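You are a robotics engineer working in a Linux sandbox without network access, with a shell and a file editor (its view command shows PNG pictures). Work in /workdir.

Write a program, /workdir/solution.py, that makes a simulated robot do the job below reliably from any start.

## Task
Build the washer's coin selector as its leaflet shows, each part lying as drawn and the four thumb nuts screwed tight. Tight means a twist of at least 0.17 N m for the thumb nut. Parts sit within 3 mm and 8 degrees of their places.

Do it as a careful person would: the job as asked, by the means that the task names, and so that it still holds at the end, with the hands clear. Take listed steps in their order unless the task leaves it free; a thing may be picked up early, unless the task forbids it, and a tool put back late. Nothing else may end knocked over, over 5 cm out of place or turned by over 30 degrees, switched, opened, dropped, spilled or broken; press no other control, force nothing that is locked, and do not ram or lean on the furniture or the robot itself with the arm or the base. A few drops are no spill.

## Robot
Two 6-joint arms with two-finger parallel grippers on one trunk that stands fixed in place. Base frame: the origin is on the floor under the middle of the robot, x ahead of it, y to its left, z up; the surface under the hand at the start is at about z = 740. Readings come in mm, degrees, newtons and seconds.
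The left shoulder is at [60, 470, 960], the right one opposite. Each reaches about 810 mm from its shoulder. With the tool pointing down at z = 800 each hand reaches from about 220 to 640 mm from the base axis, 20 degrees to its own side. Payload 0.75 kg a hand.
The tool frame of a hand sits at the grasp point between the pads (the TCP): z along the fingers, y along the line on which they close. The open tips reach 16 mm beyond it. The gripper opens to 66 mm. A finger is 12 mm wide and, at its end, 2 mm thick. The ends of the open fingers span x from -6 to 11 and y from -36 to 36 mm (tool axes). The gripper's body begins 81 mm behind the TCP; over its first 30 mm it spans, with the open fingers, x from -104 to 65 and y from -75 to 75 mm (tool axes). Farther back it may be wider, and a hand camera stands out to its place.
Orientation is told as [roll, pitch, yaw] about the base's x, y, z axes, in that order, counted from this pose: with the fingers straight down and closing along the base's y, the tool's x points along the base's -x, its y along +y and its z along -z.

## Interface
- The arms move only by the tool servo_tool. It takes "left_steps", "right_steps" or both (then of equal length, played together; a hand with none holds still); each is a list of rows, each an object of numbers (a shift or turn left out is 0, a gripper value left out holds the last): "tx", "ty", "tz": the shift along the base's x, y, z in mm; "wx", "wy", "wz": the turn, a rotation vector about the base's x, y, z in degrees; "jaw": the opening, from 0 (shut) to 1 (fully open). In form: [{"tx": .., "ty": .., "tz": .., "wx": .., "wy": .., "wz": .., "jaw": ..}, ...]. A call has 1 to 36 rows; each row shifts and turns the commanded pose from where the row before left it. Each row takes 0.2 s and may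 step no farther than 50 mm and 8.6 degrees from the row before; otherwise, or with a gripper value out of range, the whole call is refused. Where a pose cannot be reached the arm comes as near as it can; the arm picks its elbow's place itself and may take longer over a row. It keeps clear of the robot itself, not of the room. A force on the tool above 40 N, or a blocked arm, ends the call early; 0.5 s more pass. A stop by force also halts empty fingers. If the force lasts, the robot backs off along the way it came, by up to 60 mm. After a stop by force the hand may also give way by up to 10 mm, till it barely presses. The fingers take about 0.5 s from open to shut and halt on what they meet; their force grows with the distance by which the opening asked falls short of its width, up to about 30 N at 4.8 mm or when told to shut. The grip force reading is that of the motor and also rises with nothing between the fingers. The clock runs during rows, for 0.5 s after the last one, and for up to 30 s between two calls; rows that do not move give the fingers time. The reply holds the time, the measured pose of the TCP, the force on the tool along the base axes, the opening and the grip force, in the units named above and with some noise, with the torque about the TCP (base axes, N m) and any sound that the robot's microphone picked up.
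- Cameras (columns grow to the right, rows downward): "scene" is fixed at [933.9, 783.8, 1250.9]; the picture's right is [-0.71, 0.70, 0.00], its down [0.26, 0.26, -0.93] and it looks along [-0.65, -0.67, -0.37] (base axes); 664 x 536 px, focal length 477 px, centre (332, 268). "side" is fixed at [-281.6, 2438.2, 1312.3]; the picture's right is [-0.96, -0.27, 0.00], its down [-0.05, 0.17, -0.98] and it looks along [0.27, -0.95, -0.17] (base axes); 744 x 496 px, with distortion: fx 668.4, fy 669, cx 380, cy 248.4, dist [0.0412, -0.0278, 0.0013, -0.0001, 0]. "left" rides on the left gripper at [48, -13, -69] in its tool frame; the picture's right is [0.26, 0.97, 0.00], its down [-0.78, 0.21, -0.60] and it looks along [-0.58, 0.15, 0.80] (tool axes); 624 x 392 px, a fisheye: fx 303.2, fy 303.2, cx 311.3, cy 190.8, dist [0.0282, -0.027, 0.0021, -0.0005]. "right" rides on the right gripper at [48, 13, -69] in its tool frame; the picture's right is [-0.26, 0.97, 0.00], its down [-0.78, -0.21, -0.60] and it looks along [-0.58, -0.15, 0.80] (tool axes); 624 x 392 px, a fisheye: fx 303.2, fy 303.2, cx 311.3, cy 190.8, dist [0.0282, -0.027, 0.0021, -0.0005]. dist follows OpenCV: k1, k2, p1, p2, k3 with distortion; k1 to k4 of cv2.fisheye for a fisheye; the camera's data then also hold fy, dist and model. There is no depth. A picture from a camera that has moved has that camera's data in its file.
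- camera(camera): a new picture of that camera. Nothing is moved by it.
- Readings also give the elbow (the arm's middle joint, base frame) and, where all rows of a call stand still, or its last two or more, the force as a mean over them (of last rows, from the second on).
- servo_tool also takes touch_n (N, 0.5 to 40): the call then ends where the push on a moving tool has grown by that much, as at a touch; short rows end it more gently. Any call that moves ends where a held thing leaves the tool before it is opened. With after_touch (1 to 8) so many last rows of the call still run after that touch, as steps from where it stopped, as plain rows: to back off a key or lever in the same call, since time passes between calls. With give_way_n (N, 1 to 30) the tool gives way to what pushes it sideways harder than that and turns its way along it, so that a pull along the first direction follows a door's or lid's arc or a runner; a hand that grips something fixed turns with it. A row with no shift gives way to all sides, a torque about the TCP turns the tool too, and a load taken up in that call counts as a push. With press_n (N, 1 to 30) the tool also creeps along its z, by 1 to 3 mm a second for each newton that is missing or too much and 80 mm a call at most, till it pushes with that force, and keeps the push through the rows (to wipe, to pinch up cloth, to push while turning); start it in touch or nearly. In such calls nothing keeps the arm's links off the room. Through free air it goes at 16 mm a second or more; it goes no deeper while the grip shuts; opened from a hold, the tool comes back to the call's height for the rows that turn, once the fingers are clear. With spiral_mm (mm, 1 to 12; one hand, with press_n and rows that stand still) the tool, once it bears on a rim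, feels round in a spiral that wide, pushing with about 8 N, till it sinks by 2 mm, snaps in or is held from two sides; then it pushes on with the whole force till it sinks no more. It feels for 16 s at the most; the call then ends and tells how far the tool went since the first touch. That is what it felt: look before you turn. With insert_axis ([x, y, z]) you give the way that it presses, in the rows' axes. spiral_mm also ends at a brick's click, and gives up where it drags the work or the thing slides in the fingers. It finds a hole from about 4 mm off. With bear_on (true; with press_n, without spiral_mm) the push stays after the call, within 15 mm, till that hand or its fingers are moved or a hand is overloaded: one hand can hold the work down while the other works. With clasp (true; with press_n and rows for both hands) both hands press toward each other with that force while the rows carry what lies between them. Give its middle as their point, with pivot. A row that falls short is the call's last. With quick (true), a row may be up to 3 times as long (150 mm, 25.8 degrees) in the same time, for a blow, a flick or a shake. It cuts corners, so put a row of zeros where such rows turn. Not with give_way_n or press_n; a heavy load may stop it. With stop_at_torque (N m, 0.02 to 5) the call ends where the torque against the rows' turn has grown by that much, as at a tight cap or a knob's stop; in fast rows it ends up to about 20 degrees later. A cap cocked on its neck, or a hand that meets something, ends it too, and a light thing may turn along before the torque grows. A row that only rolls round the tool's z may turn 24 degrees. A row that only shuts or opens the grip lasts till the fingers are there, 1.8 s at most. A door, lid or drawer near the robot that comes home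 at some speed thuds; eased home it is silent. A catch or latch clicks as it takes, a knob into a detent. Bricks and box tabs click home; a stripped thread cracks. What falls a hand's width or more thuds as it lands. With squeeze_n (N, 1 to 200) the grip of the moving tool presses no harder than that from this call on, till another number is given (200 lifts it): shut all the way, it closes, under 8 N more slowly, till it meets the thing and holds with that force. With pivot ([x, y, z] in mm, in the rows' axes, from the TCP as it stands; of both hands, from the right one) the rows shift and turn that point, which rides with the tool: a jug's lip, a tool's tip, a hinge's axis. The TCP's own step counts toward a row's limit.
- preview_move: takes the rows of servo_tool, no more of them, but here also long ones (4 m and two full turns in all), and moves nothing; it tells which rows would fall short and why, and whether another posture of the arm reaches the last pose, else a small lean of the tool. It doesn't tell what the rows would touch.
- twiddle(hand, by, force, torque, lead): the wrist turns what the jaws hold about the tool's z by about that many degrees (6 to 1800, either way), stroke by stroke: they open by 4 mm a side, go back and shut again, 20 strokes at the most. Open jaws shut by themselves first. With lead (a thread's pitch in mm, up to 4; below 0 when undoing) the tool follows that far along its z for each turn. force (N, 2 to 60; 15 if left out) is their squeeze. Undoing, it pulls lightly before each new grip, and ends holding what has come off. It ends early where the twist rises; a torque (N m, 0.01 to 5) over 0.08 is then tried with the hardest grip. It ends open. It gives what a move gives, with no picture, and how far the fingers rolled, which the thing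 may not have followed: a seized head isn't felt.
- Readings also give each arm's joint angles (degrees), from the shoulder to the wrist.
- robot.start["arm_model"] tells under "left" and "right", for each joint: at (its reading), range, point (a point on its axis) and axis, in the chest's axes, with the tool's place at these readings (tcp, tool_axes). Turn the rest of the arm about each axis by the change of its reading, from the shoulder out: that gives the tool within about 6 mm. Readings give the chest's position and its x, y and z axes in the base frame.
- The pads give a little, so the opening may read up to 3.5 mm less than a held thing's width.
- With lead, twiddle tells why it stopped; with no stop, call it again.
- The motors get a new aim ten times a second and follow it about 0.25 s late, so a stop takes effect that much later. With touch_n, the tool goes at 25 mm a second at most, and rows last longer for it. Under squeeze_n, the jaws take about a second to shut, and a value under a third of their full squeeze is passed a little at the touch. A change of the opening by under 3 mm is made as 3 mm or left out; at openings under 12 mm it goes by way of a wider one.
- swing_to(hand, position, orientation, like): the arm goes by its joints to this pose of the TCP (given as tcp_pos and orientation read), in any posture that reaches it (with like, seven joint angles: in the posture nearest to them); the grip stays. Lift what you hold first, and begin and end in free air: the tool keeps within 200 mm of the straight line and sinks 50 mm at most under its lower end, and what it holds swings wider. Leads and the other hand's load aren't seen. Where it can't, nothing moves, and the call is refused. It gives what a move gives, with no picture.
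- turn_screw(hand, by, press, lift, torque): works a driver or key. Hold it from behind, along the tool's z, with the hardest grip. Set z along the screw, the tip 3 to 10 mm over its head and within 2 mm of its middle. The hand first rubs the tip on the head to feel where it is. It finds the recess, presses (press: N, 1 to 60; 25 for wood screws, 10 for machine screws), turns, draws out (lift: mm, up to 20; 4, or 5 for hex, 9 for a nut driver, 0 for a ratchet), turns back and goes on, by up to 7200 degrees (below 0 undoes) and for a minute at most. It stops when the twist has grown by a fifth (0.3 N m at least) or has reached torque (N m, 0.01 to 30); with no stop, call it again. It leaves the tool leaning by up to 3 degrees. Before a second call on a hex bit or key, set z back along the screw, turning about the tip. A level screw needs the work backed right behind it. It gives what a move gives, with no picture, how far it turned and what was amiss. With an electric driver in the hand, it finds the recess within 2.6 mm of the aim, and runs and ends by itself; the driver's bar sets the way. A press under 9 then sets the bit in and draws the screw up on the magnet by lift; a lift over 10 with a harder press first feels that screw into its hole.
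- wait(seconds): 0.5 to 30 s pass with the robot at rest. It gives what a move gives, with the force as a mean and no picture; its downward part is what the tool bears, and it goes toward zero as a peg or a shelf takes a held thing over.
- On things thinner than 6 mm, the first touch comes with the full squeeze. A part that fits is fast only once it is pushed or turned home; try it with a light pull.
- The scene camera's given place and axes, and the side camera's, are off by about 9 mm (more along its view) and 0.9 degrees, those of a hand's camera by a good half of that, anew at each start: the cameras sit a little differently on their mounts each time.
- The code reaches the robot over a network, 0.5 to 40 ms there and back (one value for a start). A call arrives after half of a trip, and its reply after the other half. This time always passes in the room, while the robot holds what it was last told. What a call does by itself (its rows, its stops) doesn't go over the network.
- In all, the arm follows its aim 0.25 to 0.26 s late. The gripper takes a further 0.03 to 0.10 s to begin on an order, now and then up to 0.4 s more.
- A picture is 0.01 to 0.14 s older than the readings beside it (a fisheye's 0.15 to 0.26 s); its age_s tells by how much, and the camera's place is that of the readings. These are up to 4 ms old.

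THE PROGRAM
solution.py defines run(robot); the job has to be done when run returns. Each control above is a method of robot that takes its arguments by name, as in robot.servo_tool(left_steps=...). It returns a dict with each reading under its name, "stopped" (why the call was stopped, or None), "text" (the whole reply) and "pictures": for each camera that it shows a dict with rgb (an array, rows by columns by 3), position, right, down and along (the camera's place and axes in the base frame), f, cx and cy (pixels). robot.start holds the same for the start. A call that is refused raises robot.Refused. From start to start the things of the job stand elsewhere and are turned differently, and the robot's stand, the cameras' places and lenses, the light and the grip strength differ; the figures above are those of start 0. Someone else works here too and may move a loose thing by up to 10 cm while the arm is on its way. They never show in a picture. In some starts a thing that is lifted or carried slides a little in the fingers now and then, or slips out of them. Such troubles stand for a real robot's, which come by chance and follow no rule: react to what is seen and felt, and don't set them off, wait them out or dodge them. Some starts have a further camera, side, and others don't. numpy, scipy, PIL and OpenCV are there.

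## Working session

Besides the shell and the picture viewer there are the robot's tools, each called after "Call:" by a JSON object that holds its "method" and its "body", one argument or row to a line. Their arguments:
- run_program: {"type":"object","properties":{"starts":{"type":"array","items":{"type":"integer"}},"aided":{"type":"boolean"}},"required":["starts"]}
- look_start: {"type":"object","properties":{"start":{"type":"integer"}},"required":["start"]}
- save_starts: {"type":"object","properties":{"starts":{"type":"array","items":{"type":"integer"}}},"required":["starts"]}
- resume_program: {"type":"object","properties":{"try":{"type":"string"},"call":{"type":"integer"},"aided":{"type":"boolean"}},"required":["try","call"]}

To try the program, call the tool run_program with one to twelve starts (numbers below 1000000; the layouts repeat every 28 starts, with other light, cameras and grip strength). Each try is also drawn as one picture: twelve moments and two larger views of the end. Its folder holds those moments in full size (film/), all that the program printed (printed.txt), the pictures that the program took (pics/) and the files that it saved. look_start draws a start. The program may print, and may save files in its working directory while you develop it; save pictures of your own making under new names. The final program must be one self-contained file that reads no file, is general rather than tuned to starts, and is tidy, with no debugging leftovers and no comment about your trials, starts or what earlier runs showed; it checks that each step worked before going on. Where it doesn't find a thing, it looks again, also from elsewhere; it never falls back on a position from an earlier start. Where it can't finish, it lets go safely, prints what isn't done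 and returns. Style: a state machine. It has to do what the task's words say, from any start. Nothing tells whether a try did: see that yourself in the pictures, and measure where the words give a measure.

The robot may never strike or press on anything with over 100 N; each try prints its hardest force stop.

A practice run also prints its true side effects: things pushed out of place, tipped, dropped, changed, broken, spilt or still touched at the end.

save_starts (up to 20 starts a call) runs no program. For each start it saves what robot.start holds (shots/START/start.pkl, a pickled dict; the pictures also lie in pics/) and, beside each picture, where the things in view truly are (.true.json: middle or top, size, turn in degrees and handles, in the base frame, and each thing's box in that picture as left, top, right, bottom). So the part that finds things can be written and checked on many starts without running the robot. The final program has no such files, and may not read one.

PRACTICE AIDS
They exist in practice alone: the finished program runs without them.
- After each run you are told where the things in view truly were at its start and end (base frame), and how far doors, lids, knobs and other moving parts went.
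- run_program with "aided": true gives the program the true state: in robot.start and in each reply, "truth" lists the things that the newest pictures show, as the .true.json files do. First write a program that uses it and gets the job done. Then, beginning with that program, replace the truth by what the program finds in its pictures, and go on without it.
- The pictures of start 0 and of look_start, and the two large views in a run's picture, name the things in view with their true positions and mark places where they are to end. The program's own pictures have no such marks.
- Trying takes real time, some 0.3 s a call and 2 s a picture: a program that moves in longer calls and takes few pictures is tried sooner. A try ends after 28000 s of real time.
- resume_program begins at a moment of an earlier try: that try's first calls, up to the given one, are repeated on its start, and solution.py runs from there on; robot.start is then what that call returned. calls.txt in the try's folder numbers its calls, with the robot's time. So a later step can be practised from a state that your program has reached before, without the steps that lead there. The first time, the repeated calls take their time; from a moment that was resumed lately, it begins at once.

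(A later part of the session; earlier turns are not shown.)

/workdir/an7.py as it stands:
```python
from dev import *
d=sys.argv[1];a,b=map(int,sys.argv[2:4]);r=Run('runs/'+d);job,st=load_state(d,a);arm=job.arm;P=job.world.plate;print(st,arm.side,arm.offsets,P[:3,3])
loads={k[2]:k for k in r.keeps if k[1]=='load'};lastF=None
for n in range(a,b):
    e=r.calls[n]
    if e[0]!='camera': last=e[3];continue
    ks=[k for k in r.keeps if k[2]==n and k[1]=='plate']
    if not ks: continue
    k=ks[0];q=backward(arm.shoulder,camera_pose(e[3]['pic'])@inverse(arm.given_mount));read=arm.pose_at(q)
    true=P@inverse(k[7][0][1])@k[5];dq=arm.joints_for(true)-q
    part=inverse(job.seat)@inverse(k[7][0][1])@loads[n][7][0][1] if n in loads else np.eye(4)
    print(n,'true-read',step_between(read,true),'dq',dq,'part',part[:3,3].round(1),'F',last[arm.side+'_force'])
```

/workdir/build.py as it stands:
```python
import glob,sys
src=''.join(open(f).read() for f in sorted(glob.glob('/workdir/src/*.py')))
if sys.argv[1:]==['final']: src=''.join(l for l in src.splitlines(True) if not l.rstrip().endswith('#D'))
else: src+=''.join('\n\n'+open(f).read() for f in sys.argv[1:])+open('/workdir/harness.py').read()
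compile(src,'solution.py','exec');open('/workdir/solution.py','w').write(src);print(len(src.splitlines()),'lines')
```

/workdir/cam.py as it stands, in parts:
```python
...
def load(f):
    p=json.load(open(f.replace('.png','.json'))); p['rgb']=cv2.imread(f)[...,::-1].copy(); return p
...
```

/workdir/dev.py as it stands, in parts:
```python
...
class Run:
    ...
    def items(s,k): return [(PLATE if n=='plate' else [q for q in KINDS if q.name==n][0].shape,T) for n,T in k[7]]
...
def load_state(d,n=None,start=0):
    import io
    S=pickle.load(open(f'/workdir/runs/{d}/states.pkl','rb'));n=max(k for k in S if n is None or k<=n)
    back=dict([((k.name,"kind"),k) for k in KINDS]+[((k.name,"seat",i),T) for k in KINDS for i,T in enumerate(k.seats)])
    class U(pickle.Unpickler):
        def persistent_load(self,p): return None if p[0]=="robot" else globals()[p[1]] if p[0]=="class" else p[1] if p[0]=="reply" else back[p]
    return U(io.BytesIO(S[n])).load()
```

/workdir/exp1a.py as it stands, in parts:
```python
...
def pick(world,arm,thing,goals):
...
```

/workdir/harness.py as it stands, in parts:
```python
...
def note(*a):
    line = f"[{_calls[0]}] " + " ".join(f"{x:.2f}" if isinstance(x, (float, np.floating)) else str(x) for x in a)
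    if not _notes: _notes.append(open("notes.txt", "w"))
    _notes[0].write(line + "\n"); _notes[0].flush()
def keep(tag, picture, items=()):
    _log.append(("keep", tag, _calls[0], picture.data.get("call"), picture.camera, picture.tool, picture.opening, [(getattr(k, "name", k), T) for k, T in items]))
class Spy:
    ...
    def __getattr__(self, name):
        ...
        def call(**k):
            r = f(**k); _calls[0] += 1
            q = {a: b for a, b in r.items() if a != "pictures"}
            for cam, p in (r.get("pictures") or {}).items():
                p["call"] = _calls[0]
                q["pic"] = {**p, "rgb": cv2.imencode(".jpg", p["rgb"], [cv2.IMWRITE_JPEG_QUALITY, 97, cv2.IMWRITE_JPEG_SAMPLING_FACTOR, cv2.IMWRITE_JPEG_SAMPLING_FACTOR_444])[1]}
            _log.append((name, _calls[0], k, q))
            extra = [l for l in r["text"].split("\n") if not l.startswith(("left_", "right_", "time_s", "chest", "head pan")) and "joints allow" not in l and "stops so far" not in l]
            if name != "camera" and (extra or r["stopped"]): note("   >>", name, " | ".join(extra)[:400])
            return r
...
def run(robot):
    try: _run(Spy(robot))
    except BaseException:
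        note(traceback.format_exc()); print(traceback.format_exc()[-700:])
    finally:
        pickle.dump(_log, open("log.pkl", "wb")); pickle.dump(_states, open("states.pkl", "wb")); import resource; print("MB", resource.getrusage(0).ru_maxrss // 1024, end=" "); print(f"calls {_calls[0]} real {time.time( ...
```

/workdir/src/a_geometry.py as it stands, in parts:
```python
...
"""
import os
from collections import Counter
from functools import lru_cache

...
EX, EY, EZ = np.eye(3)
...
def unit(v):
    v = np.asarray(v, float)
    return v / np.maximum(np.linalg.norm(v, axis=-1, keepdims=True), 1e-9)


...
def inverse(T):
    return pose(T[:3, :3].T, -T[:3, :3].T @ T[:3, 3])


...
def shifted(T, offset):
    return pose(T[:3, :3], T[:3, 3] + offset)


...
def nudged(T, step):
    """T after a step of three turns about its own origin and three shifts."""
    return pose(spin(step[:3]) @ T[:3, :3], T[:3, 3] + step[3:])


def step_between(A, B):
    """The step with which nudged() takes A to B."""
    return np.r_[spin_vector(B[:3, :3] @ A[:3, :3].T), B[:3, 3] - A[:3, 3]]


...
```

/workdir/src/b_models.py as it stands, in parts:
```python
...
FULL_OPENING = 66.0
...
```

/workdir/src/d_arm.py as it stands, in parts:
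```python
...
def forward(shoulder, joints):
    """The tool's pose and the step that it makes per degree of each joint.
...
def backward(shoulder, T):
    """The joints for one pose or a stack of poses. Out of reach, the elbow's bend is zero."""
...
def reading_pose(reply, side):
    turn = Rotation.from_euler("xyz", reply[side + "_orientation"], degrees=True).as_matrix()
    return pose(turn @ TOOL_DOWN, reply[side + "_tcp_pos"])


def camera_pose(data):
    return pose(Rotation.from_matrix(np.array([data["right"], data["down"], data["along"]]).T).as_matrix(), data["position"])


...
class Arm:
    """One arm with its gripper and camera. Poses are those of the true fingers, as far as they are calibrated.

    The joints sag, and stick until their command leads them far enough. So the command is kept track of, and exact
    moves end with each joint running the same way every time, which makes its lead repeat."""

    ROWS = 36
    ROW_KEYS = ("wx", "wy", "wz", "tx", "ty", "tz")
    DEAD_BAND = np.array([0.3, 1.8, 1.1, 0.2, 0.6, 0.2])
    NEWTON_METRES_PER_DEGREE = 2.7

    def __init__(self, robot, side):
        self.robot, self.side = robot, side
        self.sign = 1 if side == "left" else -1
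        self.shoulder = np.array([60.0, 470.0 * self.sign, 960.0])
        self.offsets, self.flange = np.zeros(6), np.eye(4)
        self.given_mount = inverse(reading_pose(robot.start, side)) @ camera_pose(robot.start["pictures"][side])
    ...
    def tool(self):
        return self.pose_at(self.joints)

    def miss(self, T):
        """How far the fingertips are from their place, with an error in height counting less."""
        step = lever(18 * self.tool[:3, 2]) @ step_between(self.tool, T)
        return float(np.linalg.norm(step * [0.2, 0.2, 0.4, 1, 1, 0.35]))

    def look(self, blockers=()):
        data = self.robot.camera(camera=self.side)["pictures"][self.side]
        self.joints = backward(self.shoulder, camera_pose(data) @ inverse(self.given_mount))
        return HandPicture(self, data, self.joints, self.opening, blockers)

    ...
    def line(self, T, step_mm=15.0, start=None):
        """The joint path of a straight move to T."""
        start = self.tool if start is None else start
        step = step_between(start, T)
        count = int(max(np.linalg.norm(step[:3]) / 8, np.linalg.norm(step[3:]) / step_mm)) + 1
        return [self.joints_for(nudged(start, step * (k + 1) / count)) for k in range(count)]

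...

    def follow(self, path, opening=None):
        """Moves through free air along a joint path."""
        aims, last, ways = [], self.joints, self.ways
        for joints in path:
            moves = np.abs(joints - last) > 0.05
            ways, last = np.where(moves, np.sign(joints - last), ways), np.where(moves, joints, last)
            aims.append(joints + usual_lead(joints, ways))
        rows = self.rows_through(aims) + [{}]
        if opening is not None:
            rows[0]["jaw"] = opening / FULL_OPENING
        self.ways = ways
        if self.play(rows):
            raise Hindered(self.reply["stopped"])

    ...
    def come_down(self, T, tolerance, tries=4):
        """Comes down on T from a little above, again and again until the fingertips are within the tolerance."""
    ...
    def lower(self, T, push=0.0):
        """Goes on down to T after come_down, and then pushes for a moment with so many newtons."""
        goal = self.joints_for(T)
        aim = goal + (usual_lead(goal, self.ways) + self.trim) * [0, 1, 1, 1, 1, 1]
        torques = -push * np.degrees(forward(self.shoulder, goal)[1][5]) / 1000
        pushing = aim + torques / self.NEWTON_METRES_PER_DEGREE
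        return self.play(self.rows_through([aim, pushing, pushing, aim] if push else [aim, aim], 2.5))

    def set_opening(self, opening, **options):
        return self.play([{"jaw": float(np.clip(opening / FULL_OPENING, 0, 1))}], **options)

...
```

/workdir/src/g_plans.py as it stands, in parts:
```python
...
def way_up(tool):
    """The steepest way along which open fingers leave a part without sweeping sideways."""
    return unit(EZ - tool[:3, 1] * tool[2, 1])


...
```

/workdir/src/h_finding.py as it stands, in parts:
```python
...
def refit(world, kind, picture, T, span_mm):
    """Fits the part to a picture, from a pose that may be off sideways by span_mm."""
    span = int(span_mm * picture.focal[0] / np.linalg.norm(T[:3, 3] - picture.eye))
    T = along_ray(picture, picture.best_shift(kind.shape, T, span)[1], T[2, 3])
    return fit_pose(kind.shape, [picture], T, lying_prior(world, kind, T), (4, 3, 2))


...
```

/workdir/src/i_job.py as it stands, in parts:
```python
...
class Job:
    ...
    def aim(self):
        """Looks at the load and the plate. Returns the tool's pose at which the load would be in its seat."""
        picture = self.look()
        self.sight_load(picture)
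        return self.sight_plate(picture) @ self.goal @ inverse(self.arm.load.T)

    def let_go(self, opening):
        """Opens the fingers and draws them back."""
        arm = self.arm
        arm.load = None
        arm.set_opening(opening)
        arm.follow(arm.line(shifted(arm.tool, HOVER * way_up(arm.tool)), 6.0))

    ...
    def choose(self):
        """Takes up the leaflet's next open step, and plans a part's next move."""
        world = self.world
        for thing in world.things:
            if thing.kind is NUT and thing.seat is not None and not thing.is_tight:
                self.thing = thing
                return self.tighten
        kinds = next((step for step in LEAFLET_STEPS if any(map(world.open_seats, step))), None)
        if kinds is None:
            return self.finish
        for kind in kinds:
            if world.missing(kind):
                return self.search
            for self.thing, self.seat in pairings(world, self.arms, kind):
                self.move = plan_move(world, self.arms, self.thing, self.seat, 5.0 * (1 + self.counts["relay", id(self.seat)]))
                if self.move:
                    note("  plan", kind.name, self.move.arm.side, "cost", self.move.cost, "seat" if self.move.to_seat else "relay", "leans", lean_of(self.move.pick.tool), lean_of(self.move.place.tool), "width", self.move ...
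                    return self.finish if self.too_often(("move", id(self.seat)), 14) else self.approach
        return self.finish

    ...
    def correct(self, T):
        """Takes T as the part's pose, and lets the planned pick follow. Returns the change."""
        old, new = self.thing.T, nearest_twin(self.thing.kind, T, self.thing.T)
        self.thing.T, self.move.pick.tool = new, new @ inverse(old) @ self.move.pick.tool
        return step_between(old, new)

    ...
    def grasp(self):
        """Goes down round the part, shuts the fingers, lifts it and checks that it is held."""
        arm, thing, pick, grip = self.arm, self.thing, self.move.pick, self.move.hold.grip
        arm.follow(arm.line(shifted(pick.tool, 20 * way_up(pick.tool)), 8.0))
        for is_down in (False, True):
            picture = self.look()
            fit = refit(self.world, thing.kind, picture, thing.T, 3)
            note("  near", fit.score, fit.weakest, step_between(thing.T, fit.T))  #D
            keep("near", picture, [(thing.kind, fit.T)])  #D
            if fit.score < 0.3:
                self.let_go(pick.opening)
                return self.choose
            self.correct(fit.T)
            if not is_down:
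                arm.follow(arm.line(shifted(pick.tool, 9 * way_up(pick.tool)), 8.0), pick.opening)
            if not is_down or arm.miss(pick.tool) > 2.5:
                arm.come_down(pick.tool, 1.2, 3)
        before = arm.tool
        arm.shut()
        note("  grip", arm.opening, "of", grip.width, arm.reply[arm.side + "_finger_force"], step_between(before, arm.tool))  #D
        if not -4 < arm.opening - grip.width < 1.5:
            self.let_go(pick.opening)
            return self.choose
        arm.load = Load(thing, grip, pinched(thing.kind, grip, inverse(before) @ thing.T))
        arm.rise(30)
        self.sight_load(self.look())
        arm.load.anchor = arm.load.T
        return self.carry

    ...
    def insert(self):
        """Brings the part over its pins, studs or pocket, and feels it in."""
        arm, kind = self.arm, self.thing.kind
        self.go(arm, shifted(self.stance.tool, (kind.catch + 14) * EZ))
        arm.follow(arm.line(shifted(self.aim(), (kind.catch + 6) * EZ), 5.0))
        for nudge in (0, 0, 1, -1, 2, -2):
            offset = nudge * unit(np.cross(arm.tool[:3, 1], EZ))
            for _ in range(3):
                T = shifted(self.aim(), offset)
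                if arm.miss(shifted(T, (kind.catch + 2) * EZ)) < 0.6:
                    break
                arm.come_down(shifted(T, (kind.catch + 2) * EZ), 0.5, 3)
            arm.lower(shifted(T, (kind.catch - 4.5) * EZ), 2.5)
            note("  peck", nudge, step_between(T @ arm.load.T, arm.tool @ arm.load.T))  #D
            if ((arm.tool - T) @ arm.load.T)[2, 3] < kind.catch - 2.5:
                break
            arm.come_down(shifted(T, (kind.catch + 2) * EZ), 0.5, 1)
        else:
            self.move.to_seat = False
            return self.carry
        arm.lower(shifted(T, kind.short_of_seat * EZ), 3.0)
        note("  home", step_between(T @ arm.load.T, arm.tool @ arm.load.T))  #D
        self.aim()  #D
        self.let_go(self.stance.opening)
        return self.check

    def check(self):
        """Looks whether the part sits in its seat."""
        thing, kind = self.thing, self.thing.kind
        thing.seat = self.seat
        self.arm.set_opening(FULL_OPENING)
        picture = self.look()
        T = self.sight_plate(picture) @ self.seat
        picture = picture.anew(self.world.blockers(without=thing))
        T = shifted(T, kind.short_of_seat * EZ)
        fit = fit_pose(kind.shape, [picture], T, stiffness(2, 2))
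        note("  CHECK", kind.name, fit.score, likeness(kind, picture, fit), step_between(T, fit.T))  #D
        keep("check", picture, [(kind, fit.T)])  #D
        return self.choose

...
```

```bash
cd /workdir; cat > ed.py <<'E'
import os;os.chdir('/workdir')
def sub(f,a,b,n=1):
    f=f if '.' in f else [('src/'+x) for x in sorted(os.listdir('src')) if x.startswith(f)][0]
    s=open(f).read(); assert a in s,(f,a); open(f,'w').write(s.replace(a,b,n))
def between(f,a,b,new):
    """replace from the start of a up to (not including) b"""
    f=f if '.' in f else [('src/'+x) for x in sorted(os.listdir('src')) if x.startswith(f)][0]
    s=open(f).read(); i=s.index(a); j=s.index(b,i+len(a)) if b else len(s); open(f,'w').write(s[:i]+new+s[j:])
E
python3 - <<'E'
from ed import *
sub('a','import os\n','import os\nimport time\n')
sub('d','''    def look(self, blockers=()):
''','''    def look(self, blockers=()):
        time.sleep(self.PICTURE_AGE)
''')
sub('d','    ROWS = 36\n','    ROWS = 36\n    PICTURE_AGE = 0.35\n')
sub('d','''    def follow(self, path, opening=None):
        """Moves through free air along a joint path."""''','''    def follow(self, path, opening=None, at_end=False):
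        """Moves through free air along a joint path, and changes the opening on the way or at the end."""''')
sub('d','rows[0]["jaw"] = opening','rows[-at_end]["jaw"] = opening')
sub('i','way_up(arm.tool)), 6.0))','way_up(arm.tool)), 6.0), FULL_OPENING, at_end=True)')
sub('i','        self.arm.set_opening(FULL_OPENING)\n','')
between('i','        arm.follow(arm.line(shifted(pick.tool, 20 *','        before = arm.tool','''        arm.follow(arm.line(shifted(pick.tool, 16 * way_up(pick.tool)), 8.0), pick.opening)
        for _ in range(2):
            arm.come_down(pick.tool, 1.5, 2)
            picture = self.look()
            fit = refit(self.world, thing.kind, picture, thing.T, 3)
            note("  near", fit.score, fit.weakest, step_between(thing.T, fit.T))  #D
            keep("near", picture, [(thing.kind, fit.T)])  #D
            if fit.score < 0.3:
                self.let_go(pick.opening)
                return self.choose
            self.correct(fit.T)
            if arm.miss(pick.tool) < 2.5:
                break
''')
between('i','        arm.follow(arm.line(shifted(self.aim(), (kind.catch + 6)','        else:\n            self.move.to_seat','''        T = self.aim()
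        for nudge in (0, 0, 1, -1, 2, -2):
            above = nudge * unit(np.cross(arm.tool[:3, 1], EZ)) + (kind.catch + 2) * EZ
            for _ in range(3):
                arm.come_down(shifted(T, above), 0.5, 3)
                T = self.aim()
                if arm.miss(shifted(T, above)) < 0.7:
                    break
            arm.lower(shifted(T, above - 6.5 * EZ), 2.5)
            T = self.aim()
            note("  peck", nudge, step_between(T @ arm.load.T, arm.tool @ arm.load.T))  #D
            if ((arm.tool - T) @ arm.load.T)[2, 3] < kind.catch - 2.2:
                break
''')
sub('harness.py','''            r = f(**k); _calls[0] += 1''','''            if _calls[0] >= globals().get("LIMIT", 1500): raise SystemExit("call limit")
            r = f(**k); _calls[0] += 1''')
E
cat > show.sh <<'E'
#!/bin/bash
# show.sh run [from to]: digest of the notes
awk -v a=${2:-0} -v b=${3:-99999} '{n=substr($1,2)+0} (n>=a && n<=b) || $1 !~ /^\[/' runs/$1/notes.txt | grep "plan\|CHECK\|peck\|>>\|hindered\|search\|find_pl\|slid\|slipped\|Error\|finish" | sed 's/  */ /g' | cut -c1-150
E
chmod +x show.sh
echo "LIMIT=520" > x.py; python3 build.py x.py
```

```text
2082 lines
```

Call:
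{"method": "run_program", "body": {
  "starts": [13,16,27]
}}

```text
start 13: the program ran to its end; ended at 719 s after 520 calls; force stops 0; side effects: cs lever is still touched; picture: runs/019_start13/film.png
truly, at the start (base frame, mm): long coin ramp middle [335.0, -52.0, 758.0], turned -114.0 degrees; short coin ramp middle [604.0, -297.0, 758.0], turned -115.0 degrees; parting wedge middle [582.0, -110.0, 758.0], turned -175.0 degrees; brake magnet middle [387.0, -57.0, 758.0], turned 52.0 degrees; gauge roller middle [479.0, -380.0, 758.0], turned -22.0 degrees; bounce anvil middle [524.0, -375.0, 758.0], turned 44.0 degrees; coin cradle middle [643.0, -174.0, 747.0], turned 10.0 degrees; return lever middle [409.0, -300.0, 758.0], turned -170.0 degrees; counting switch middle [403.0, -177.0, 758.0], turned 15.0 degrees; selector cover middle [540.0, 325.0, 776.0], turned -90.0 degrees; cover spacer middle [607.0, 118.0, 759.0], turned -146.0 degrees; cover spacer middle [318.0, 243.0, 759.0], turned -27.0 degrees; cover spacer middle [427.0, 324.0, 759.0], turned -146.0 degrees; cover spacer middle [329.0, 458.0, 759.0], turned 102.0 degrees; thumb nut middle [308.0, 126.0, 757.0], turned -122.0 degrees; thumb nut middle [365.0, 19.0, 757.0], turned -143.0 degrees
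truly, at the end (base frame, mm): long coin ramp middle [513.0, 84.0, 768.0], turned -104.0 degrees; short coin ramp middle [473.0, 12.0, 768.0], turned -72.0 degrees; parting wedge middle [438.0, 50.0, 768.0], turned -90.0 degrees; brake magnet middle [538.0, 44.0, 770.0], turned 80.0 degrees; gauge roller middle [515.0, 16.0, 768.0], turned -38.0 degrees; bounce anvil middle [497.0, -32.0, 768.0], turned 90.0 degrees; coin cradle middle [643.0, -174.0, 747.0], turned 10.0 degrees; return lever middle [477.0, 133.0, 787.0], turned -90.0 degrees; counting switch middle [440.0, 4.0, 768.0], turned -91.0 degrees; selector cover middle [540.0, 325.0, 776.0], turned -90.0 degrees; cover spacer middle [607.0, 118.0, 759.0], turned -146.0 degrees; cover spacer middle [318.0, 243.0, 759.0], turned -27.0 degrees; cover spacer middle [427.0, 324.0, 759.0], turned -146.0 degrees; cover spacer middle [329.0, 458.0, 759.0], turned 102.0 degrees; thumb nut middle [308.0, 126.0, 757.0], turned -122.0 degrees; thumb nut middle [365.0, 19.0, 757.0], turned -143.0 degrees
lf.swing(aim)
    ~~~~~~~~~~^^^^^
  File "solution.py", line 727, in swing
    self.take_in(self.robot.swing_to(hand=self.side, position=T[:3, 3].tolist(), orientation=angles.tolist(),
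                 ~~~~~~~~~~~~~~~~~~~^^^^^^^^^^^^^^^^^^^^^^^^^^^^^^^^^^^^^^^^^^^^^^^^^^^^^^^^^^^^^^^^^^^^^^^^^
                                     like=list(self.reply[self.side + "_joint angles"])))
                                     ^^^^^^^^^^^^^^^^^^^^^^^^^^^^^^^^^^^^^^^^^^^^^^^^^^^
  File "solution.py", line 2044, in call
    if _calls[0] >= globals().get("LIMIT", 1500): raise SystemExit("call limit")
                                                  ^^^^^^^^^^^^^^^^^^^^^^^^^^^^^^
SystemExit: call limit

MB 458 calls 520 real 988 cpu 39

start 16: the program ran to its end; ended at 747 s after 520 calls; force stops 0; side effects: none; picture: runs/019_start16/film.png
truly, at the start (base frame, mm): long coin ramp middle [612.0, 81.0, 758.0], turned 140.0 degrees; short coin ramp middle [445.0, -313.0, 758.0], turned -100.0 degrees; parting wedge middle [638.0, -125.0, 747.0], turned -16.0 degrees; brake magnet middle [536.0, -201.0, 758.0], turned 104.0 degrees; gauge roller middle [450.0, -253.0, 758.0], turned 106.0 degrees; bounce anvil middle [359.0, -282.0, 758.0], turned -32.0 degrees; coin cradle middle [353.0, 182.0, 758.0], turned 74.0 degrees; return lever middle [502.0, -364.0, 758.0], turned -7.0 degrees; counting switch middle [525.0, -102.0, 758.0], turned -148.0 degrees; selector cover middle [540.0, 325.0, 776.0], turned -90.0 degrees; cover spacer middle [597.0, -43.0, 759.0], turned 153.0 degrees; cover spacer middle [395.0, 95.0, 759.0], turned -60.0 degrees; cover spacer middle [296.0, 372.0, 759.0], turned -38.0 degrees; cover spacer middle [365.0, 472.0, 759.0], turned -78.0 degrees; thumb nut middle [416.0, 215.0, 757.0], turned 78.0 degrees; thumb nut middle [319.0, 103.0, 757.0], turned -27.0 degrees
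truly, at the end (base frame, mm): long coin ramp middle [513.0, 83.0, 768.0], turned 76.0 degrees; short coin ramp middle [473.0, 12.0, 768.0], turned 108.0 degrees; parting wedge middle [638.0, -125.0, 747.0], turned -16.0 degrees; brake magnet middle [538.0, 44.0, 768.0], turned -129.0 degrees; gauge roller middle [516.0, 16.0, 768.0], turned 66.0 degrees; bounce anvil middle [497.0, -32.0, 768.0], turned 92.0 degrees; coin cradle middle [353.0, 182.0, 758.0], turned 74.0 degrees; return lever middle [502.0, -364.0, 758.0], turned -7.0 degrees; counting switch middle [525.0, -102.0, 758.0], turned -148.0 degrees; selector cover middle [540.0, 325.0, 776.0], turned -90.0 degrees; cover spacer middle [597.0, -43.0, 759.0], turned 153.0 degrees; cover spacer middle [395.0, 95.0, 759.0], turned -60.0 degrees; cover spacer middle [296.0, 372.0, 759.0], turned -38.0 degrees; cover spacer middle [365.0, 472.0, 759.0], turned -77.0 degrees; thumb nut middle [416.0, 215.0, 757.0], turned 78.0 degrees; thumb nut middle [319.0, 103.0, 757.0], turned -27.0 degrees
lf.swing(aim)
    ~~~~~~~~~~^^^^^
  File "solution.py", line 727, in swing
    self.take_in(self.robot.swing_to(hand=self.side, position=T[:3, 3].tolist(), orientation=angles.tolist(),
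                 ~~~~~~~~~~~~~~~~~~~^^^^^^^^^^^^^^^^^^^^^^^^^^^^^^^^^^^^^^^^^^^^^^^^^^^^^^^^^^^^^^^^^^^^^^^^^
                                     like=list(self.reply[self.side + "_joint angles"])))
                                     ^^^^^^^^^^^^^^^^^^^^^^^^^^^^^^^^^^^^^^^^^^^^^^^^^^^
  File "solution.py", line 2044, in call
    if _calls[0] >= globals().get("LIMIT", 1500): raise SystemExit("call limit")
                                                  ^^^^^^^^^^^^^^^^^^^^^^^^^^^^^^
SystemExit: call limit

MB 462 calls 520 real 1017 cpu 41

start 27: the program ran to its end; ended at 341 s after 231 calls; force stops 0; side effects: none; picture: runs/019_start27/film.png
truly, at the start (base frame, mm): long coin ramp middle [396.0, -207.0, 758.0], turned -164.0 degrees; short coin ramp middle [521.0, -389.0, 758.0], turned -32.0 degrees; parting wedge middle [602.0, -231.0, 747.0], turned 23.0 degrees; brake magnet middle [274.0, -98.0, 758.0], turned 48.0 degrees; gauge roller middle [382.0, -412.0, 758.0], turned 34.0 degrees; bounce anvil middle [429.0, -403.0, 758.0], turned -87.0 degrees; coin cradle middle [536.0, 136.0, 758.0], turned 16.0 degrees; return lever middle [321.0, -342.0, 758.0], turned -7.0 degrees; counting switch middle [552.0, -60.0, 758.0], turned 137.0 degrees; selector cover middle [490.0, 275.0, 776.0], turned -90.0 degrees; cover spacer middle [276.0, 104.0, 759.0], turned -80.0 degrees; cover spacer middle [341.0, 48.0, 759.0], turned 52.0 degrees; cover spacer middle [580.0, 314.0, 748.0], turned 81.0 degrees; cover spacer middle [278.0, 336.0, 759.0], turned -150.0 degrees; thumb nut middle [307.0, -24.0, 757.0], turned 89.0 degrees; thumb nut middle [333.0, 150.0, 757.0], turned 86.0 degrees
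truly, at the end (base frame, mm): long coin ramp middle [463.0, 33.0, 768.0], turned 77.0 degrees; short coin ramp middle [423.0, -39.0, 768.0], turned -72.0 degrees; parting wedge middle [388.0, 0.0, 768.0], turned -89.0 degrees; brake magnet middle [274.0, -98.0, 758.0], turned 49.0 degrees; gauge roller middle [465.0, -33.0, 768.0], turned -148.0 degrees; bounce anvil middle [447.0, -82.0, 768.0], turned -90.0 degrees; coin cradle middle [536.0, 136.0, 758.0], turned 16.0 degrees; return lever middle [321.0, -342.0, 758.0], turned -7.0 degrees; counting switch middle [552.0, -60.0, 758.0], turned 137.0 degrees; selector cover middle [490.0, 275.0, 776.0], turned -90.0 degrees; cover spacer middle [276.0, 104.0, 759.0], turned -80.0 degrees; cover spacer middle [341.0, 48.0, 759.0], turned 52.0 degrees; cover spacer middle [580.0, 314.0, 748.0], turned 81.0 degrees; cover spacer middle [278.0, 336.0, 759.0], turned -150.0 degrees; thumb nut middle [307.0, -24.0, 757.0], turned 89.0 degrees; thumb nut middle [333.0, 150.0, 757.0], turned 86.0 degrees
Not done: magnet not fitted, switch not fitted, lever not fitted, cradle not fitted, spacer not fitted, spacer not fitted, spacer not fitted, spacer not fitted, cover not fitted, nut not fitted, nut not fitted, nut not fitted, nut not fitted
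MB 458 calls 231 real 486 cpu 25
```

```bash
cd /workdir; sed -i 's/    except BaseException:/    except SystemExit as e: note("stop", e)\n    except BaseException:/' harness.py; for s in 13 16 27; do echo "-- $s"; ./show.sh 019_start$s; done
```

```text
-- 13
[71] plan roller right cost 2.83 seat leans 24.79 24.97 width 18 [ 478.52 -378.65 759.55]
[99] peck 0 [ 0.1 0.28 -0.46 -0.01 -0.26 1.91]
[104] CHECK roller 0.68 0.61 [ 0.92 -1.32 0.32 0.01 -0. -0.4 ]
[104] plan short ramp right cost 2.30 seat leans 15.00 15.23 width 48 [ 602.88 -295.84 758.44]
[134] peck 0 [-0.18 0.56 -0.2 -0.22 -0.7 0.27]
[139] CHECK short ramp 0.80 0.78 [-0.12 -0.71 -0.17 0.36 0.11 0.39]
[139] plan long ramp left cost 0.50 seat leans 10.01 9.90 width 12 [335.67 -51.4 757.92]
[172] peck 0 [-0.7 -0.78 0.23 1.44 0.88 10.08]
[193] peck 0 [-0.57 -0.62 -0.06 1.45 1.69 10.08]
[212] peck 1 [ 0.48 0.39 -0.21 -0.44 0.15 5.16]
[217] CHECK long ramp 0.89 0.84 [-0.48 -0.54 -0.09 -0.4 0.29 -1.08]
[217] plan anvil right cost 3.35 seat leans 15.02 14.79 width 14 [ 523.79 -373.71 757.69]
[248] peck 0 [ 0.49 -0.1 0.95 -1.65 0.38 -5.94]
[253] CHECK anvil 0.62 0.57 [-0.58 3.26 -0.3 -0.5 -0.25 2.1 ]
[253] == search anvil right
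[258] == search anvil left
[263] == search anvil right
[267] == search anvil right
[272] == search anvil right
[277] == search anvil left
[281] == search anvil left
[286] == search anvil right
[290] == search anvil right
[295] == search anvil left
[299] == search anvil left
[303] == search anvil left
[346] plan magnet left cost 3.68 seat leans 15.57 15.21 width 16 [388.52 -55.09 756.24]
[379] peck 0 [ 4. 3.06 -0.64 0.32 0.84 1.28]
[384] CHECK magnet 0.61 0.56 [ 2.46 1.37 -0.38 -0.5 0.37 1.97]
[384] plan wedge right cost 4.98 seat leans 20.01 19.81 width 24 [ 582.77 -108.81 758.58]
[421] peck 0 [-0.94 0.85 -0.26 -1.07 1.84 4.72]
[440] peck 0 [ 0.56 0.35 -0.44 -0.27 -0.07 -1.33]
[445] CHECK wedge 0.65 0.57 [ 0.72 -1.92 -0.4 1.51 0.6 9.04]
[445] plan switch right cost 1.13 seat leans 10.00 9.77 width 16 [ 402.2 -176.15 756.16]
[471] peck 0 [-0.63 0.33 0.21 -0.51 -0.65 1.87]
[476] CHECK switch 0.60 0.55 [-1.58 0.57 -0.69 -0.37 0.04 -1.61]
[476] plan lever right cost 7.31 relay leans 0.61 0.29 width 8 [ 407.85 -299.61 756.64]
[493] plan lever left cost 1.95 seat leans 10.00 10.08 width 8 [343.67 -68.83 758. ]
-- 16
[71] plan roller right cost 2.63 seat leans 24.69 24.90 width 18 [ 443.12 -251.45 759.13]
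[99] peck 0 [-0.11 0.61 -0.34 -0.32 -0.33 2.1 ]
[104] CHECK roller 0.76 0.70 [ 1.09 -1.43 -0.07 0.52 -0.21 -0.12]
[104] plan short ramp right cost 1.89 seat leans 15.00 15.00 width 48 [ 437.36 -311.84 758.19]
[106] == search short ramp right
[112] == search short ramp right
[116] == search short ramp right
[120] == search short ramp right
[124] == search short ramp right
[128] == search short ramp right
[132] == search short ramp right
[136] == search short ramp right
[141] == search short ramp left
[146] == search short ramp right
[150] == search short ramp right
[154] == search short ramp right
[158] == search short ramp right
[162] == search short ramp right
[167] == search short ramp left
[210] plan short ramp right cost 1.90 seat leans 15.00 14.95 width 48 [ 399.61 -229.21 758.6 ]
[243] peck 0 [-0.14 0.26 -0.18 -0.19 -0.77 0.31]
[248] CHECK short ramp 0.88 0.86 [-0.85 -0.06 0.27 0.28 -0.07 0.22]
[248] plan long ramp left cost 3.86 seat leans 20.00 19.51 width 12 [605.89 82.96 756.93]
[280] peck 0 [-1.3 0.38 0.34 2.95 -0.55 10.02]
[293] peck 0 [-0.79 0.49 0.42 3.28 -0.3 9.71]
[306] peck 1 [-0.98 -0.18 0.31 2.26 -1.05 9.86]
[323] peck -1 [-0.83 -0.2 0.42 2.69 0.38 9.54]
[342] peck 2 [-0.93 0.35 0.27 2.26 -2.49 9.87]
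[357] peck -2 [-0.68 0.37 0.43 2.73 1.92 9.58]
[363] plan long ramp left cost 0.38 seat leans 5.00 4.98 width 12 [337.96 11.56 758. ]
[397] peck 0 [-0.64 0.11 -0.08 -0.46 0.39 -0.93]
[402] CHECK long ramp 0.85 0.81 [-0.55 0.6 -0.51 -0.02 0.32 -0.87]
[402] plan anvil right cost 3.13 seat leans 15.02 15.13 width 14 [ 351.43 -281.35 757.15]
[437] peck 0 [-0.29 0.13 -0.3 -1.04 1.24 -3.22]
[442] CHECK anvil 0.68 0.57 [ 2.66 0.23 -0.96 -0.4 0.54 -3.97]
[442] plan magnet right cost 8.10 relay leans 0.03 0.55 width 16 [ 529.32 -199.92 757.9 ]
[462] plan magnet left cost 3.10 seat leans 15.00 15.02 width 16 [337.44 11.73 758. ]
[466] == search magnet left
[472] plan magnet left cost 3.06 seat leans 14.81 15.33 width 16 [336.79 11.06 756.38]
[474] == search magnet left
[480] plan magnet left cost 3.08 seat leans 15.07 15.30 width 16 [336.9 10.57 758.24]
[508] peck 0 [-0.36 -0.62 -0.13 0.65 -1.61 -1.73]
[513] CHECK magnet 0.63 0.45 [-0.99 -0.2 -0.37 -0.79 1.32 1.36]
[513] plan wedge right cost 15.00 relay leans 35.22 21.23 width 24 [ 632.13 -124.13 745.86]
-- 27
[71] plan roller right cost 0.12 seat leans 4.63 4.80 width 18 [ 378.16 -413.88 760.11]
[91] peck 0 [-0.45 0.51 -0.3 -0.33 -0.4 1.53]
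[96] CHECK roller 0.89 0.85 [-1.04 0.57 -0.67 0.51 0.84 0.98]
[96] plan short ramp right cost 0.17 seat leans 5.00 4.96 width 12 [ 517.58 -392.76 760.01]
[123] peck 0 [ 0.53 -0.83 -0.38 -0.28 -0.4 1.74]
[128] CHECK short ramp 0.87 0.84 [ 0.71 -1.95 -0.27 -0.25 -0.43 -0.77]
[128] plan long ramp right cost 2.08 seat leans 20.05 19.88 width 12 [ 394.61 -210.19 757.48]
[148] peck 0 [ 0.21 0.31 -0.39 -0.22 0.52 9.35]
[163] peck 0 [ 0.39 0.61 -0.32 -1.03 -0.32 1.73]
[168] CHECK long ramp 0.86 0.82 [ 0.62 -0.51 0.44 0.2 -0.02 -0.42]
[168] plan anvil right cost 1.50 seat leans 0.23 0.07 width 14 [ 425.14 -405.47 759.51]
[190] peck 0 [-1.43 -1.33 -0.58 -1.24 -0.62 1.35]
[195] CHECK anvil 0.71 0.55 [ 3.13 -2.61 0.71 0.94 0.25 -2.08]
[195] == search anvil right
[200] plan wedge right cost 10.54 seat leans 13.22 4.64 width 24 [ 602.99 -236.92 745.83]
[224] peck 0 [-3.58 1.26 -0.15 -0.77 -1.45 -1.84]
[229] CHECK wedge 0.74 0.70 [-0.35 -0.76 1.56 0.01 0.02 -0.73]
[229] == finish magnet right
```

```bash
cd /workdir; awk '{n=substr($1,2)+0} n>=248 && n<=310' runs/019_start16/notes.txt | cut -c1-130; python3 an7.py 019_start16 262 310
```

```text
[248]   sight 0.63 534 [ 0.1   0.06 -0.02  0.17  0.11  0.18]
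[248]   CHECK short ramp 0.88 0.86 [-0.85 -0.06  0.27  0.28 -0.07  0.22]
[248] == choose short ramp right
[248]   plan long ramp left cost 3.86 seat leans 20.00 19.51 width 12 [605.89  82.96 756.93]
[248] == approach long ramp right
[252]   seen 0.63 [ 3.99 -3.39 -0.34  1.17  1.7   0.41]
[252] == grasp long ramp left
[255]   down [ 0.21  0.21 -0.08 -0.8  -0.63 -0.59]
[256]   near 0.80 0.77 [-4.59  3.7   0.11  0.32 -0.36  0.06]
[257]   grip 11.80 of 12 21.80 [ 0.07  0.23 -0.03 -1.86 -1.04 -0.86]
[259]   load 0.79 0.74 [-0.07 -0.43  0.55 -1.24  0.11 -1.46] [-18.86   0.11  19.86]
[259] == carry long ramp left
[259] == insert long ramp left
[261]   load 0.83 0.78 [-0.31  0.17  0.01  0.25 -0.01 -0.32] [-18.61   0.1   19.54]
[261]   sight 0.73 354 [ 0.05  0.27 -0.24 -0.44 -0.42 -0.08]
[263]   down [ 0.23 -0.13 -0.02  0.42  0.59 -0.87]
[265]   down [-0.14  0.16 -0.19  0.11 -0.26  0.06]
[266]   load 0.81 0.77 [-0.23  0.12 -0.24  0.16  0.04 -0.16] [-18.7    0.14  19.7 ]
[266]   sight 0.71 337 [ 0.08  0.1  -0.13 -0.11 -0.09 -0.16]
[268]   down [ 0.1  -0.03 -0.1   0.2   0.65  0.06]
[270]   down [-0.   -0.   -0.09 -1.1  -0.02 -1.73]
[272]   down [ 0.03 -0.01  0.2  -0.35 -0.76  1.24]
[273]   load 0.83 0.78 [-0.09  0.15 -0.28  0.16  0.02 -0.17] [-18.7    0.12  19.68]
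[273]   sight 0.72 342 [-0.01  0.14 -0.12 -0.33  0.08 -0.49]
[275]   down [-0.   -0.01  0.16  0.82  0.05 -0.04]
[277]   down [ 0.03 -0.21 -0.07  0.05  0.27  0.52]
[278]   load 0.84 0.79 [-0.08  0.11 -0.29  0.15  0.02 -0.14] [-18.71   0.13  19.72]
[278]   sight 0.73 338 [-0.01  0.04 -0.1  -0.1   0.15  0.21]
[280]   load 0.79 0.70 [ 0.23 -0.31 -0.34  0.1   0.03 -0.47] [-18.75   0.13  19.39]
[280]   sight 0.70 323 [ 0.12  0.02 -0.04  0.01 -0.24 -0.22]
[280]   peck 0 [-1.3   0.38  0.34  2.95 -0.55 10.02]
[282]   down [ 0.06  0.14 -0.04 -0.09  0.28 -0.28]
[283]   load 0.80 0.75 [ 0.19 -0.29 -0.36  0.15  0.06 -0.48] [-18.7    0.16  19.38]
[283]   sight 0.72 334 [-0.02  0.02 -0.08 -0.27  0.12  0.14]
[285]   down [-0.06  0.06 -0.14  0.27 -0.36 -0.17]
[286]   load 0.80 0.76 [ 0.26 -0.37 -0.37  0.08  0.06 -0.38] [-18.78   0.17  19.48]
[286]   sight 0.71 339 [ 0.01  0.04 -0.06  0.17 -0.06  0.16]
[288]   down [-0.09 -0.07 -0.1  -0.57 -0.02 -1.27]
[290]   down [ 0.06 -0.01  0.17 -0.16  0.26  0.31]
[291]   load 0.81 0.74 [ 0.21 -0.3  -0.43  0.08  0.06 -0.33] [-18.77   0.16  19.52]
[291]   sight 0.71 334 [ 0.04  0.04 -0.04 -0.07  0.17 -0.03]
[293]   load 0.79 0.69 [ 0.61 -0.67 -0.55  0.04  0.   -0.58] [-18.82   0.11  19.27]
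[293]   sight 0.71 324 [-0.07  0.01 -0.02  0.2   0.02  0.04]
[293]   peck 0 [-0.79  0.49  0.42  3.28 -0.3   9.71]
[295]   down [-0.02  0.25  0.08 -0.18 -0.18  0.52]
[296]   load 0.81 0.74 [ 0.41 -0.73 -0.39  0.02  0.04 -0.55] [-18.84   0.15  19.31]
[296]   sight 0.73 337 [-0.02  0.01 -0.05  0.01 -0.08  0.21]
[298]   down [-0.09 -0.1  -0.05  0.57 -0.56  0.53]
[300]   down [ 0.03 -0.03 -0.08 -0.26 -0.13 -0.57]
[301]   load 0.81 0.73 [ 0.35 -0.69 -0.36  0.1   0.04 -0.67] [-18.76   0.14  19.18]
[301]   sight 0.71 336 [ 0.01  0.04 -0.05 -0.02 -0.02  0.28]
[303]   down [ 0.11 -0.16 -0.19  0.3  -0.28  0.22]
[304]   load 0.81 0.74 [ 0.36 -0.73 -0.41  0.08  0.03 -0.65] [-18.78   0.14  19.21]
[304]   sight 0.73 334 [-0.02  0.07 -0.03 -0.32  0.39 -0.53]
[306]   load 0.80 0.70 [ 0.25 -1.01 -0.31  0.01  0.01 -0.81] [-18.85   0.11  19.05]
[306]   sight 0.72 325 [-0.01  0.02 -0.01  0.48 -0.23  0.03]
[306]   peck 1 [-0.98 -0.18  0.31  2.26 -1.05  9.86]
[308]   down [-0.23  0.11 -0.03 -0.56  0.38 -0.27]
[310]   down [ 0.11  0.12  0.04 -0.15  0.26  0.18]
insert left [ 0.81 -0.12 -0.16 -0.89  3.8  -1.11] [478.8  52.6 761.6]
266 true-read [-0.12 -0.24  0.22 -0.08  0.65  0.15] dq [ 0.04 -0.38  0.73 -0.07 -0.65  0.06] part [-0.9  1.7 11.6] F [1.6, -1.2, 2.9]
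273 true-read [-0.07 -0.32  0.25  0.08  0.5   0.63] dq [ 0.   -0.41  0.69  0.04 -0.64 -0.07] part [ 0.1  1.5 13.4] F [2.9, -1.8, 2.3]
278 true-read [-0.07 -0.25  0.26 -0.05  0.42  0.02] dq [-0.   -0.33  0.65 -0.   -0.63 -0.06] part [-0.9  1.4 12.2] F [1.9, -1.7, 3.1]
280 true-read [-0.2  -0.24  0.22 -0.08  0.83  0.29] dq [ 0.07 -0.43  0.83 -0.16 -0.71  0.16] part [-0.2  3.  10. ] F [9.9, -5.6, 9.4]
283 true-read [-0.09 -0.25  0.26  0.14  0.47  0.07] dq [ 0.02 -0.3   0.59 -0.01 -0.6  -0.06] part [-0.7  1.6 11.7] F [1.2, -2.4, 3.6]
286 true-read [-0.11 -0.27  0.25 -0.27  0.64  0.02] dq [ 0.01 -0.42  0.83 -0.05 -0.74  0.01] part [-0.5  1.8 12.3] F [1.6, -1.1, 3.0]
291 true-read [-0.14 -0.27  0.24 -0.05  0.43  0.16] dq [ 0.01 -0.37  0.71 -0.06 -0.69  0.01] part [-1.2  2.  12.7] F [2.4, -1.6, 2.5]
293 true-read [-0.03 -0.25  0.23 -0.27  0.51  0.2 ] dq [-0.02 -0.38  0.7   0.04 -0.62 -0.07] part [-0.5  3.3  9.7] F [8.1, -4.8, 9.8]
296 true-read [-0.08 -0.25  0.26 -0.15  0.63 -0.03] dq [ 0.01 -0.37  0.74 -0.   -0.68 -0.04] part [ 0.3  2.  12.9] F [2.1, -1.1, 2.5]
301 true-read [-0.11 -0.28  0.26 -0.14  0.59 -0.13] dq [ 0.01 -0.38  0.79 -0.03 -0.75 -0.01] part [ 0.2  1.5 12.1] F [2.5, -1.5, 2.5]
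304 true-read [-0.08 -0.31  0.24  0.16  0.16  0.7 ] dq [-0.02 -0.35  0.56  0.05 -0.58 -0.12] part [ 0.3  1.3 12. ] F [2.3, -2.5, 2.7]
306 true-read [-0.08 -0.27  0.23 -0.58  0.76  0.15] dq [-0.   -0.49  0.95 -0.02 -0.77  0.01] part [0.5 2.4 9.9] F [-0.1, 1.4, 7.6]
```

```bash
cd /workdir; cat > an8.py <<'E'
from dev import *
out=[]
for d in sys.argv[1:]:
  r=Run('runs/'+d);job,st=load_state(d,80)
  for n,e in r.calls.items():
    if e[0]=='camera' and n>75:
        p=r.calls[n-1];side=e[2]['camera'];arm=job.arms[side=='right']
        if p[0]=='camera' or side+'_tcp_pos' not in p[3]: continue
        q=backward(arm.shoulder,camera_pose(e[3]['pic'])@inverse(arm.given_mount));q0=backward(arm.shoulder,reading_pose(p[3],side))
        s=step_between(forward(arm.shoulder,q0)[0],forward(arm.shoulder,q)[0]);out.append((p[0],np.r_[q-q0,s[3:]]))
        if d==sys.argv[1] and 260<n<300: print(n,p[0],q-q0,s[3:],round(e[3]['time_s']-p[3]['time_s'],2) if 'time_s' in e[3] else '',e[3]['pic'].get('age_s'))
for k in('swing_to','servo_tool'):
    A=np.array([v for a,v in out if a==k]);print(k,len(A),'mean',A.mean(0),'rms',np.sqrt((A**2).mean(0)))
E
python3 an8.py 019_start16 019_start13 019_start27; sed -n 260,282p runs/019_start16/calls.txt | tr '\n' ';'
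```

```text
261 servo_tool [ 0.1   0.22 -0.31 -0.04 -0.06  0.03] [ 1.61  0.06 -0.52]  0.176
266 swing_to [ 0.16  0.3  -0.32  0.02 -0.04 -0.02] [ 1.83  0.82 -1.37]  0.182
273 swing_to [ 0.11  0.32 -0.35  0.   -0.01  0.05] [ 1.54  0.39 -1.32]  0.164
278 swing_to [ 0.15  0.26 -0.34 -0.09  0.01  0.1 ] [ 1.73  0.45 -0.72]  0.181
280 servo_tool [ 0.09  0.14 -0.17 -0.09 -0.2   0.07] [ 1.46 -0.06 -0.38]  0.195
283 swing_to [ 0.13  0.21 -0.22 -0.09 -0.11  0.1 ] [ 1.51  0.36 -0.79]  0.173
286 swing_to [ 0.14  0.24 -0.37 -0.02 -0.01 -0.02] [ 1.94  0.4  -0.47]  0.184
291 swing_to [ 0.17  0.22 -0.27 -0.04 -0.08  0.02] [ 2.    0.73 -0.66]  0.181
293 servo_tool [ 0.17  0.2  -0.3  -0.16 -0.06  0.14] [ 1.9   0.32 -0.25]  0.171
296 swing_to [ 0.15  0.26 -0.4  -0.05  0.02  0.07] [ 2.    0.36 -0.39]  0.169
swing_to 99 mean [ 0.1   0.11 -0.02 -0.04 -0.05  0.06  0.26  0.48 -0.95] rms [0.12 0.23 0.36 0.11 0.24 0.13 1.11 0.83 1.23]
servo_tool 224 mean [ 0.03  0.04 -0.05 -0.01 -0.01  0.02  0.32  0.21 -0.15] rms [0.07 0.16 0.29 0.09 0.19 0.09 0.72 0.55 0.41]
260 428.5 s servo_tool;261 428.8 s camera;262 429.7 s swing_to;263 430.4 s swing_to;264 431.2 s swing_to;265 432.0 s swing_to;266 432.4 s camera;267 433.2 s swing_to;268 433.9 s swing_to;269 434.7 s swing_to;270 435.5 s swing_to;271 436.2 s swing_to;272 437.0 s swing_to;273 437.4 s camera;274 438.2 s swing_to;275 439.0 s swing_to;276 439.8 s swing_to;277 440.5 s swing_to;278 440.9 s camera;279 443.9 s servo_tool;280 444.2 s camera;281 445.1 s swing_to;282 445.9 s swing_to;
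```

```bash
cd /workdir; cat > an9.py <<'E'
from dev import *
for d in sys.argv[1:]:
  r=Run('runs/'+d);job,st=load_state(d,80)
  for arm in job.arms:
    side=arm.side;D=[]
    for n,e in r.calls.items():
        if e[0]=='camera' and n>1 and e[2]['camera']==side and side+'_tcp_pos' in r.calls[n-1][3]:
            D.append((r.calls[n-1][0],reading_pose(r.calls[n-1][3],side),camera_pose(e[3]['pic'])))
    for k in('servo_tool','swing_to'):
        M=np.array([step_between(arm.given_mount,inverse(T)@C) for a,T,C in D if a==k]);print(d,side,k,len(M),'mount err mean',M.mean(0),'sd',M.std(0))
    def res(x): return np.concatenate([step_between(shifted(T,x[6:])@nudged(arm.given_mount,x[:6]),C) for a,T,C in D if a=='servo_tool'])
    s=least_squares(res,np.zeros(9));print('   fit',s.x,'rms',res(s.x).reshape(-1,6).std(0))
print(r.calls[90][3].keys(), [e for e in r.calls.values() if e[0]=='camera'][5][3].keys(),{k:v for k,v in [e for e in r.calls.values() if e[0]=='camera'][5][3]['pic'].items() if k!='rgb'})
E
python3 an9.py 019_start16 019_start13 019_start27
```

```text
019_start16 left servo_tool 62 mount err mean [-0.12 -0.06 -0.05  0.29  0.86  0.28] sd [0.07 0.06 0.04 0.47 0.52 0.43]
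019_start16 left swing_to 27 mount err mean [-0.11 -0.05 -0.1   1.16  1.15  0.95] sd [0.07 0.05 0.04 0.39 0.4  0.5 ]
   fit [-0.12 -0.06 -0.05  0.81  0.49  0.25  0.85 -0.36  0.03] rms [0.06 0.06 0.04 0.2  0.18 0.41]
019_start16 right servo_tool 73 mount err mean [-0.02  0.05 -0.04 -0.32 -0.19  0.19] sd [0.08 0.08 0.06 0.29 0.3  0.3 ]
019_start16 right swing_to 14 mount err mean [-0.1   0.07 -0.05 -0.3  -0.57  0.77] sd [0.11 0.08 0.04 0.44 0.54 0.45]
   fit [-0.02  0.05 -0.04 -0.22 -0.37  0.26  0.02  0.36  0.09] rms [0.06 0.06 0.05 0.2  0.17 0.32]
019_start13 left servo_tool 58 mount err mean [-0.09  0.04  0.03  0.66  0.17 -0.04] sd [0.05 0.05 0.03 0.49 0.37 0.25]
019_start13 left swing_to 18 mount err mean [-0.09  0.07  0.01  1.53  0.19  0.45] sd [0.06 0.07 0.06 0.5  0.66 0.38]
   fit [-0.09  0.04  0.03  0.88 -0.49  0.07  0.83  0.33  0.16] rms [0.04 0.05 0.03 0.19 0.17 0.21]
019_start13 right servo_tool 69 mount err mean [-0.04 -0.02 -0.01 -0.18 -0.34  0.1 ] sd [0.05 0.06 0.03 0.32 0.37 0.22]
019_start13 right swing_to 24 mount err mean [-0.08 -0.06 -0.04 -0.41 -0.66  0.98] sd [0.14 0.17 0.08 0.87 0.63 1.06]
   fit [-0.04 -0.02 -0.01 -0.25 -0.49  0.23 -0.29  0.36  0.13] rms [0.04 0.05 0.04 0.16 0.14 0.23]
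019_start27 left servo_tool 19 mount err mean [ 0.03 -0.03  0.01 -0.11 -0.48  0.15] sd [0.04 0.05 0.03 0.45 0.47 0.24]
019_start27 left swing_to 0 mount err mean nan sd nan
   fit [ 0.03 -0.03  0.01 -0.9  -0.05  0.2  -1.09  0.15  0.1 ] rms [0.04 0.04 0.03 0.12 0.16 0.19]
019_start27 right servo_tool 48 mount err mean [ 0.04 -0.02 -0.    0.3   0.41  0.16] sd [0.04 0.04 0.03 0.38 0.4  0.23]
019_start27 right swing_to 16 mount err mean [ 0.09 -0.07 -0.04  0.03  0.34  0.96] sd [0.11 0.12 0.03 0.62 0.42 0.71]
   fit [ 0.04 -0.02 -0.    0.29  0.6   0.38  0.14 -0.5   0.23] rms [0.04 0.04 0.03 0.21 0.17 0.22]
dict_keys(['stopped', 'text', 'time_s', 'left_tcp_pos', 'left_orientation', 'left_force', 'left_wrist_torque', 'left_grip_width', 'left_finger_force', 'left_joint angles', 'left_elbow', 'right_tcp_pos', 'right_orientation', 'right_force', 'right_wrist_torque', 'right_grip_width', 'right_finger_force', 'right_joint angles', 'right_elbow', "right joints allow a turn about the tool's z of", 'chest position', 'chest axes', 'head pan, tilt']) dict_keys(['stopped', 'text', 'taken', 'pic']) {'position': array([428.5, 327.8, 996.8]), 'right': array([0.09, 0.99, 0.06]), 'down': array([ 0.92, -0.11,  0.38]), 'along': array([ 0.38,  0.03, -0.92]), 'f': 303.2, 'cx': 311.3, 'cy': 190.8, 'fy': 303.2, 'dist': array([ 0.03, -0.03,  0.  , -0.  ]), 'model': 'fisheye', 'age_s': 0.208, 'call': 15}/workdir/an9.py:10: RuntimeWarning: Mean of empty slice.
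  M=np.array([step_between(arm.given_mount,inverse(T)@C) for a,T,C in D if a==k]);print(d,side,k,len(M),'mount err mean',M.mean(0),'sd',M.std(0))
numpy/_core/_methods.py:144: RuntimeWarning: invalid value encountered in scalar divide
  ret = ret.dtype.type(ret / rcount)
numpy/_core/_methods.py:222: RuntimeWarning: Degrees of freedom <= 0 for slice
  ret = _var(a, axis=axis, dtype=dtype, out=out, ddof=ddof,
numpy/_core/_methods.py:180: RuntimeWarning: invalid value encountered in divide
  arrmean = um.true_divide(arrmean, div, out=arrmean,
numpy/_core/_methods.py:214: RuntimeWarning: invalid value encountered in scalar divide
  ret = ret.dtype.type(ret / rcount)
```

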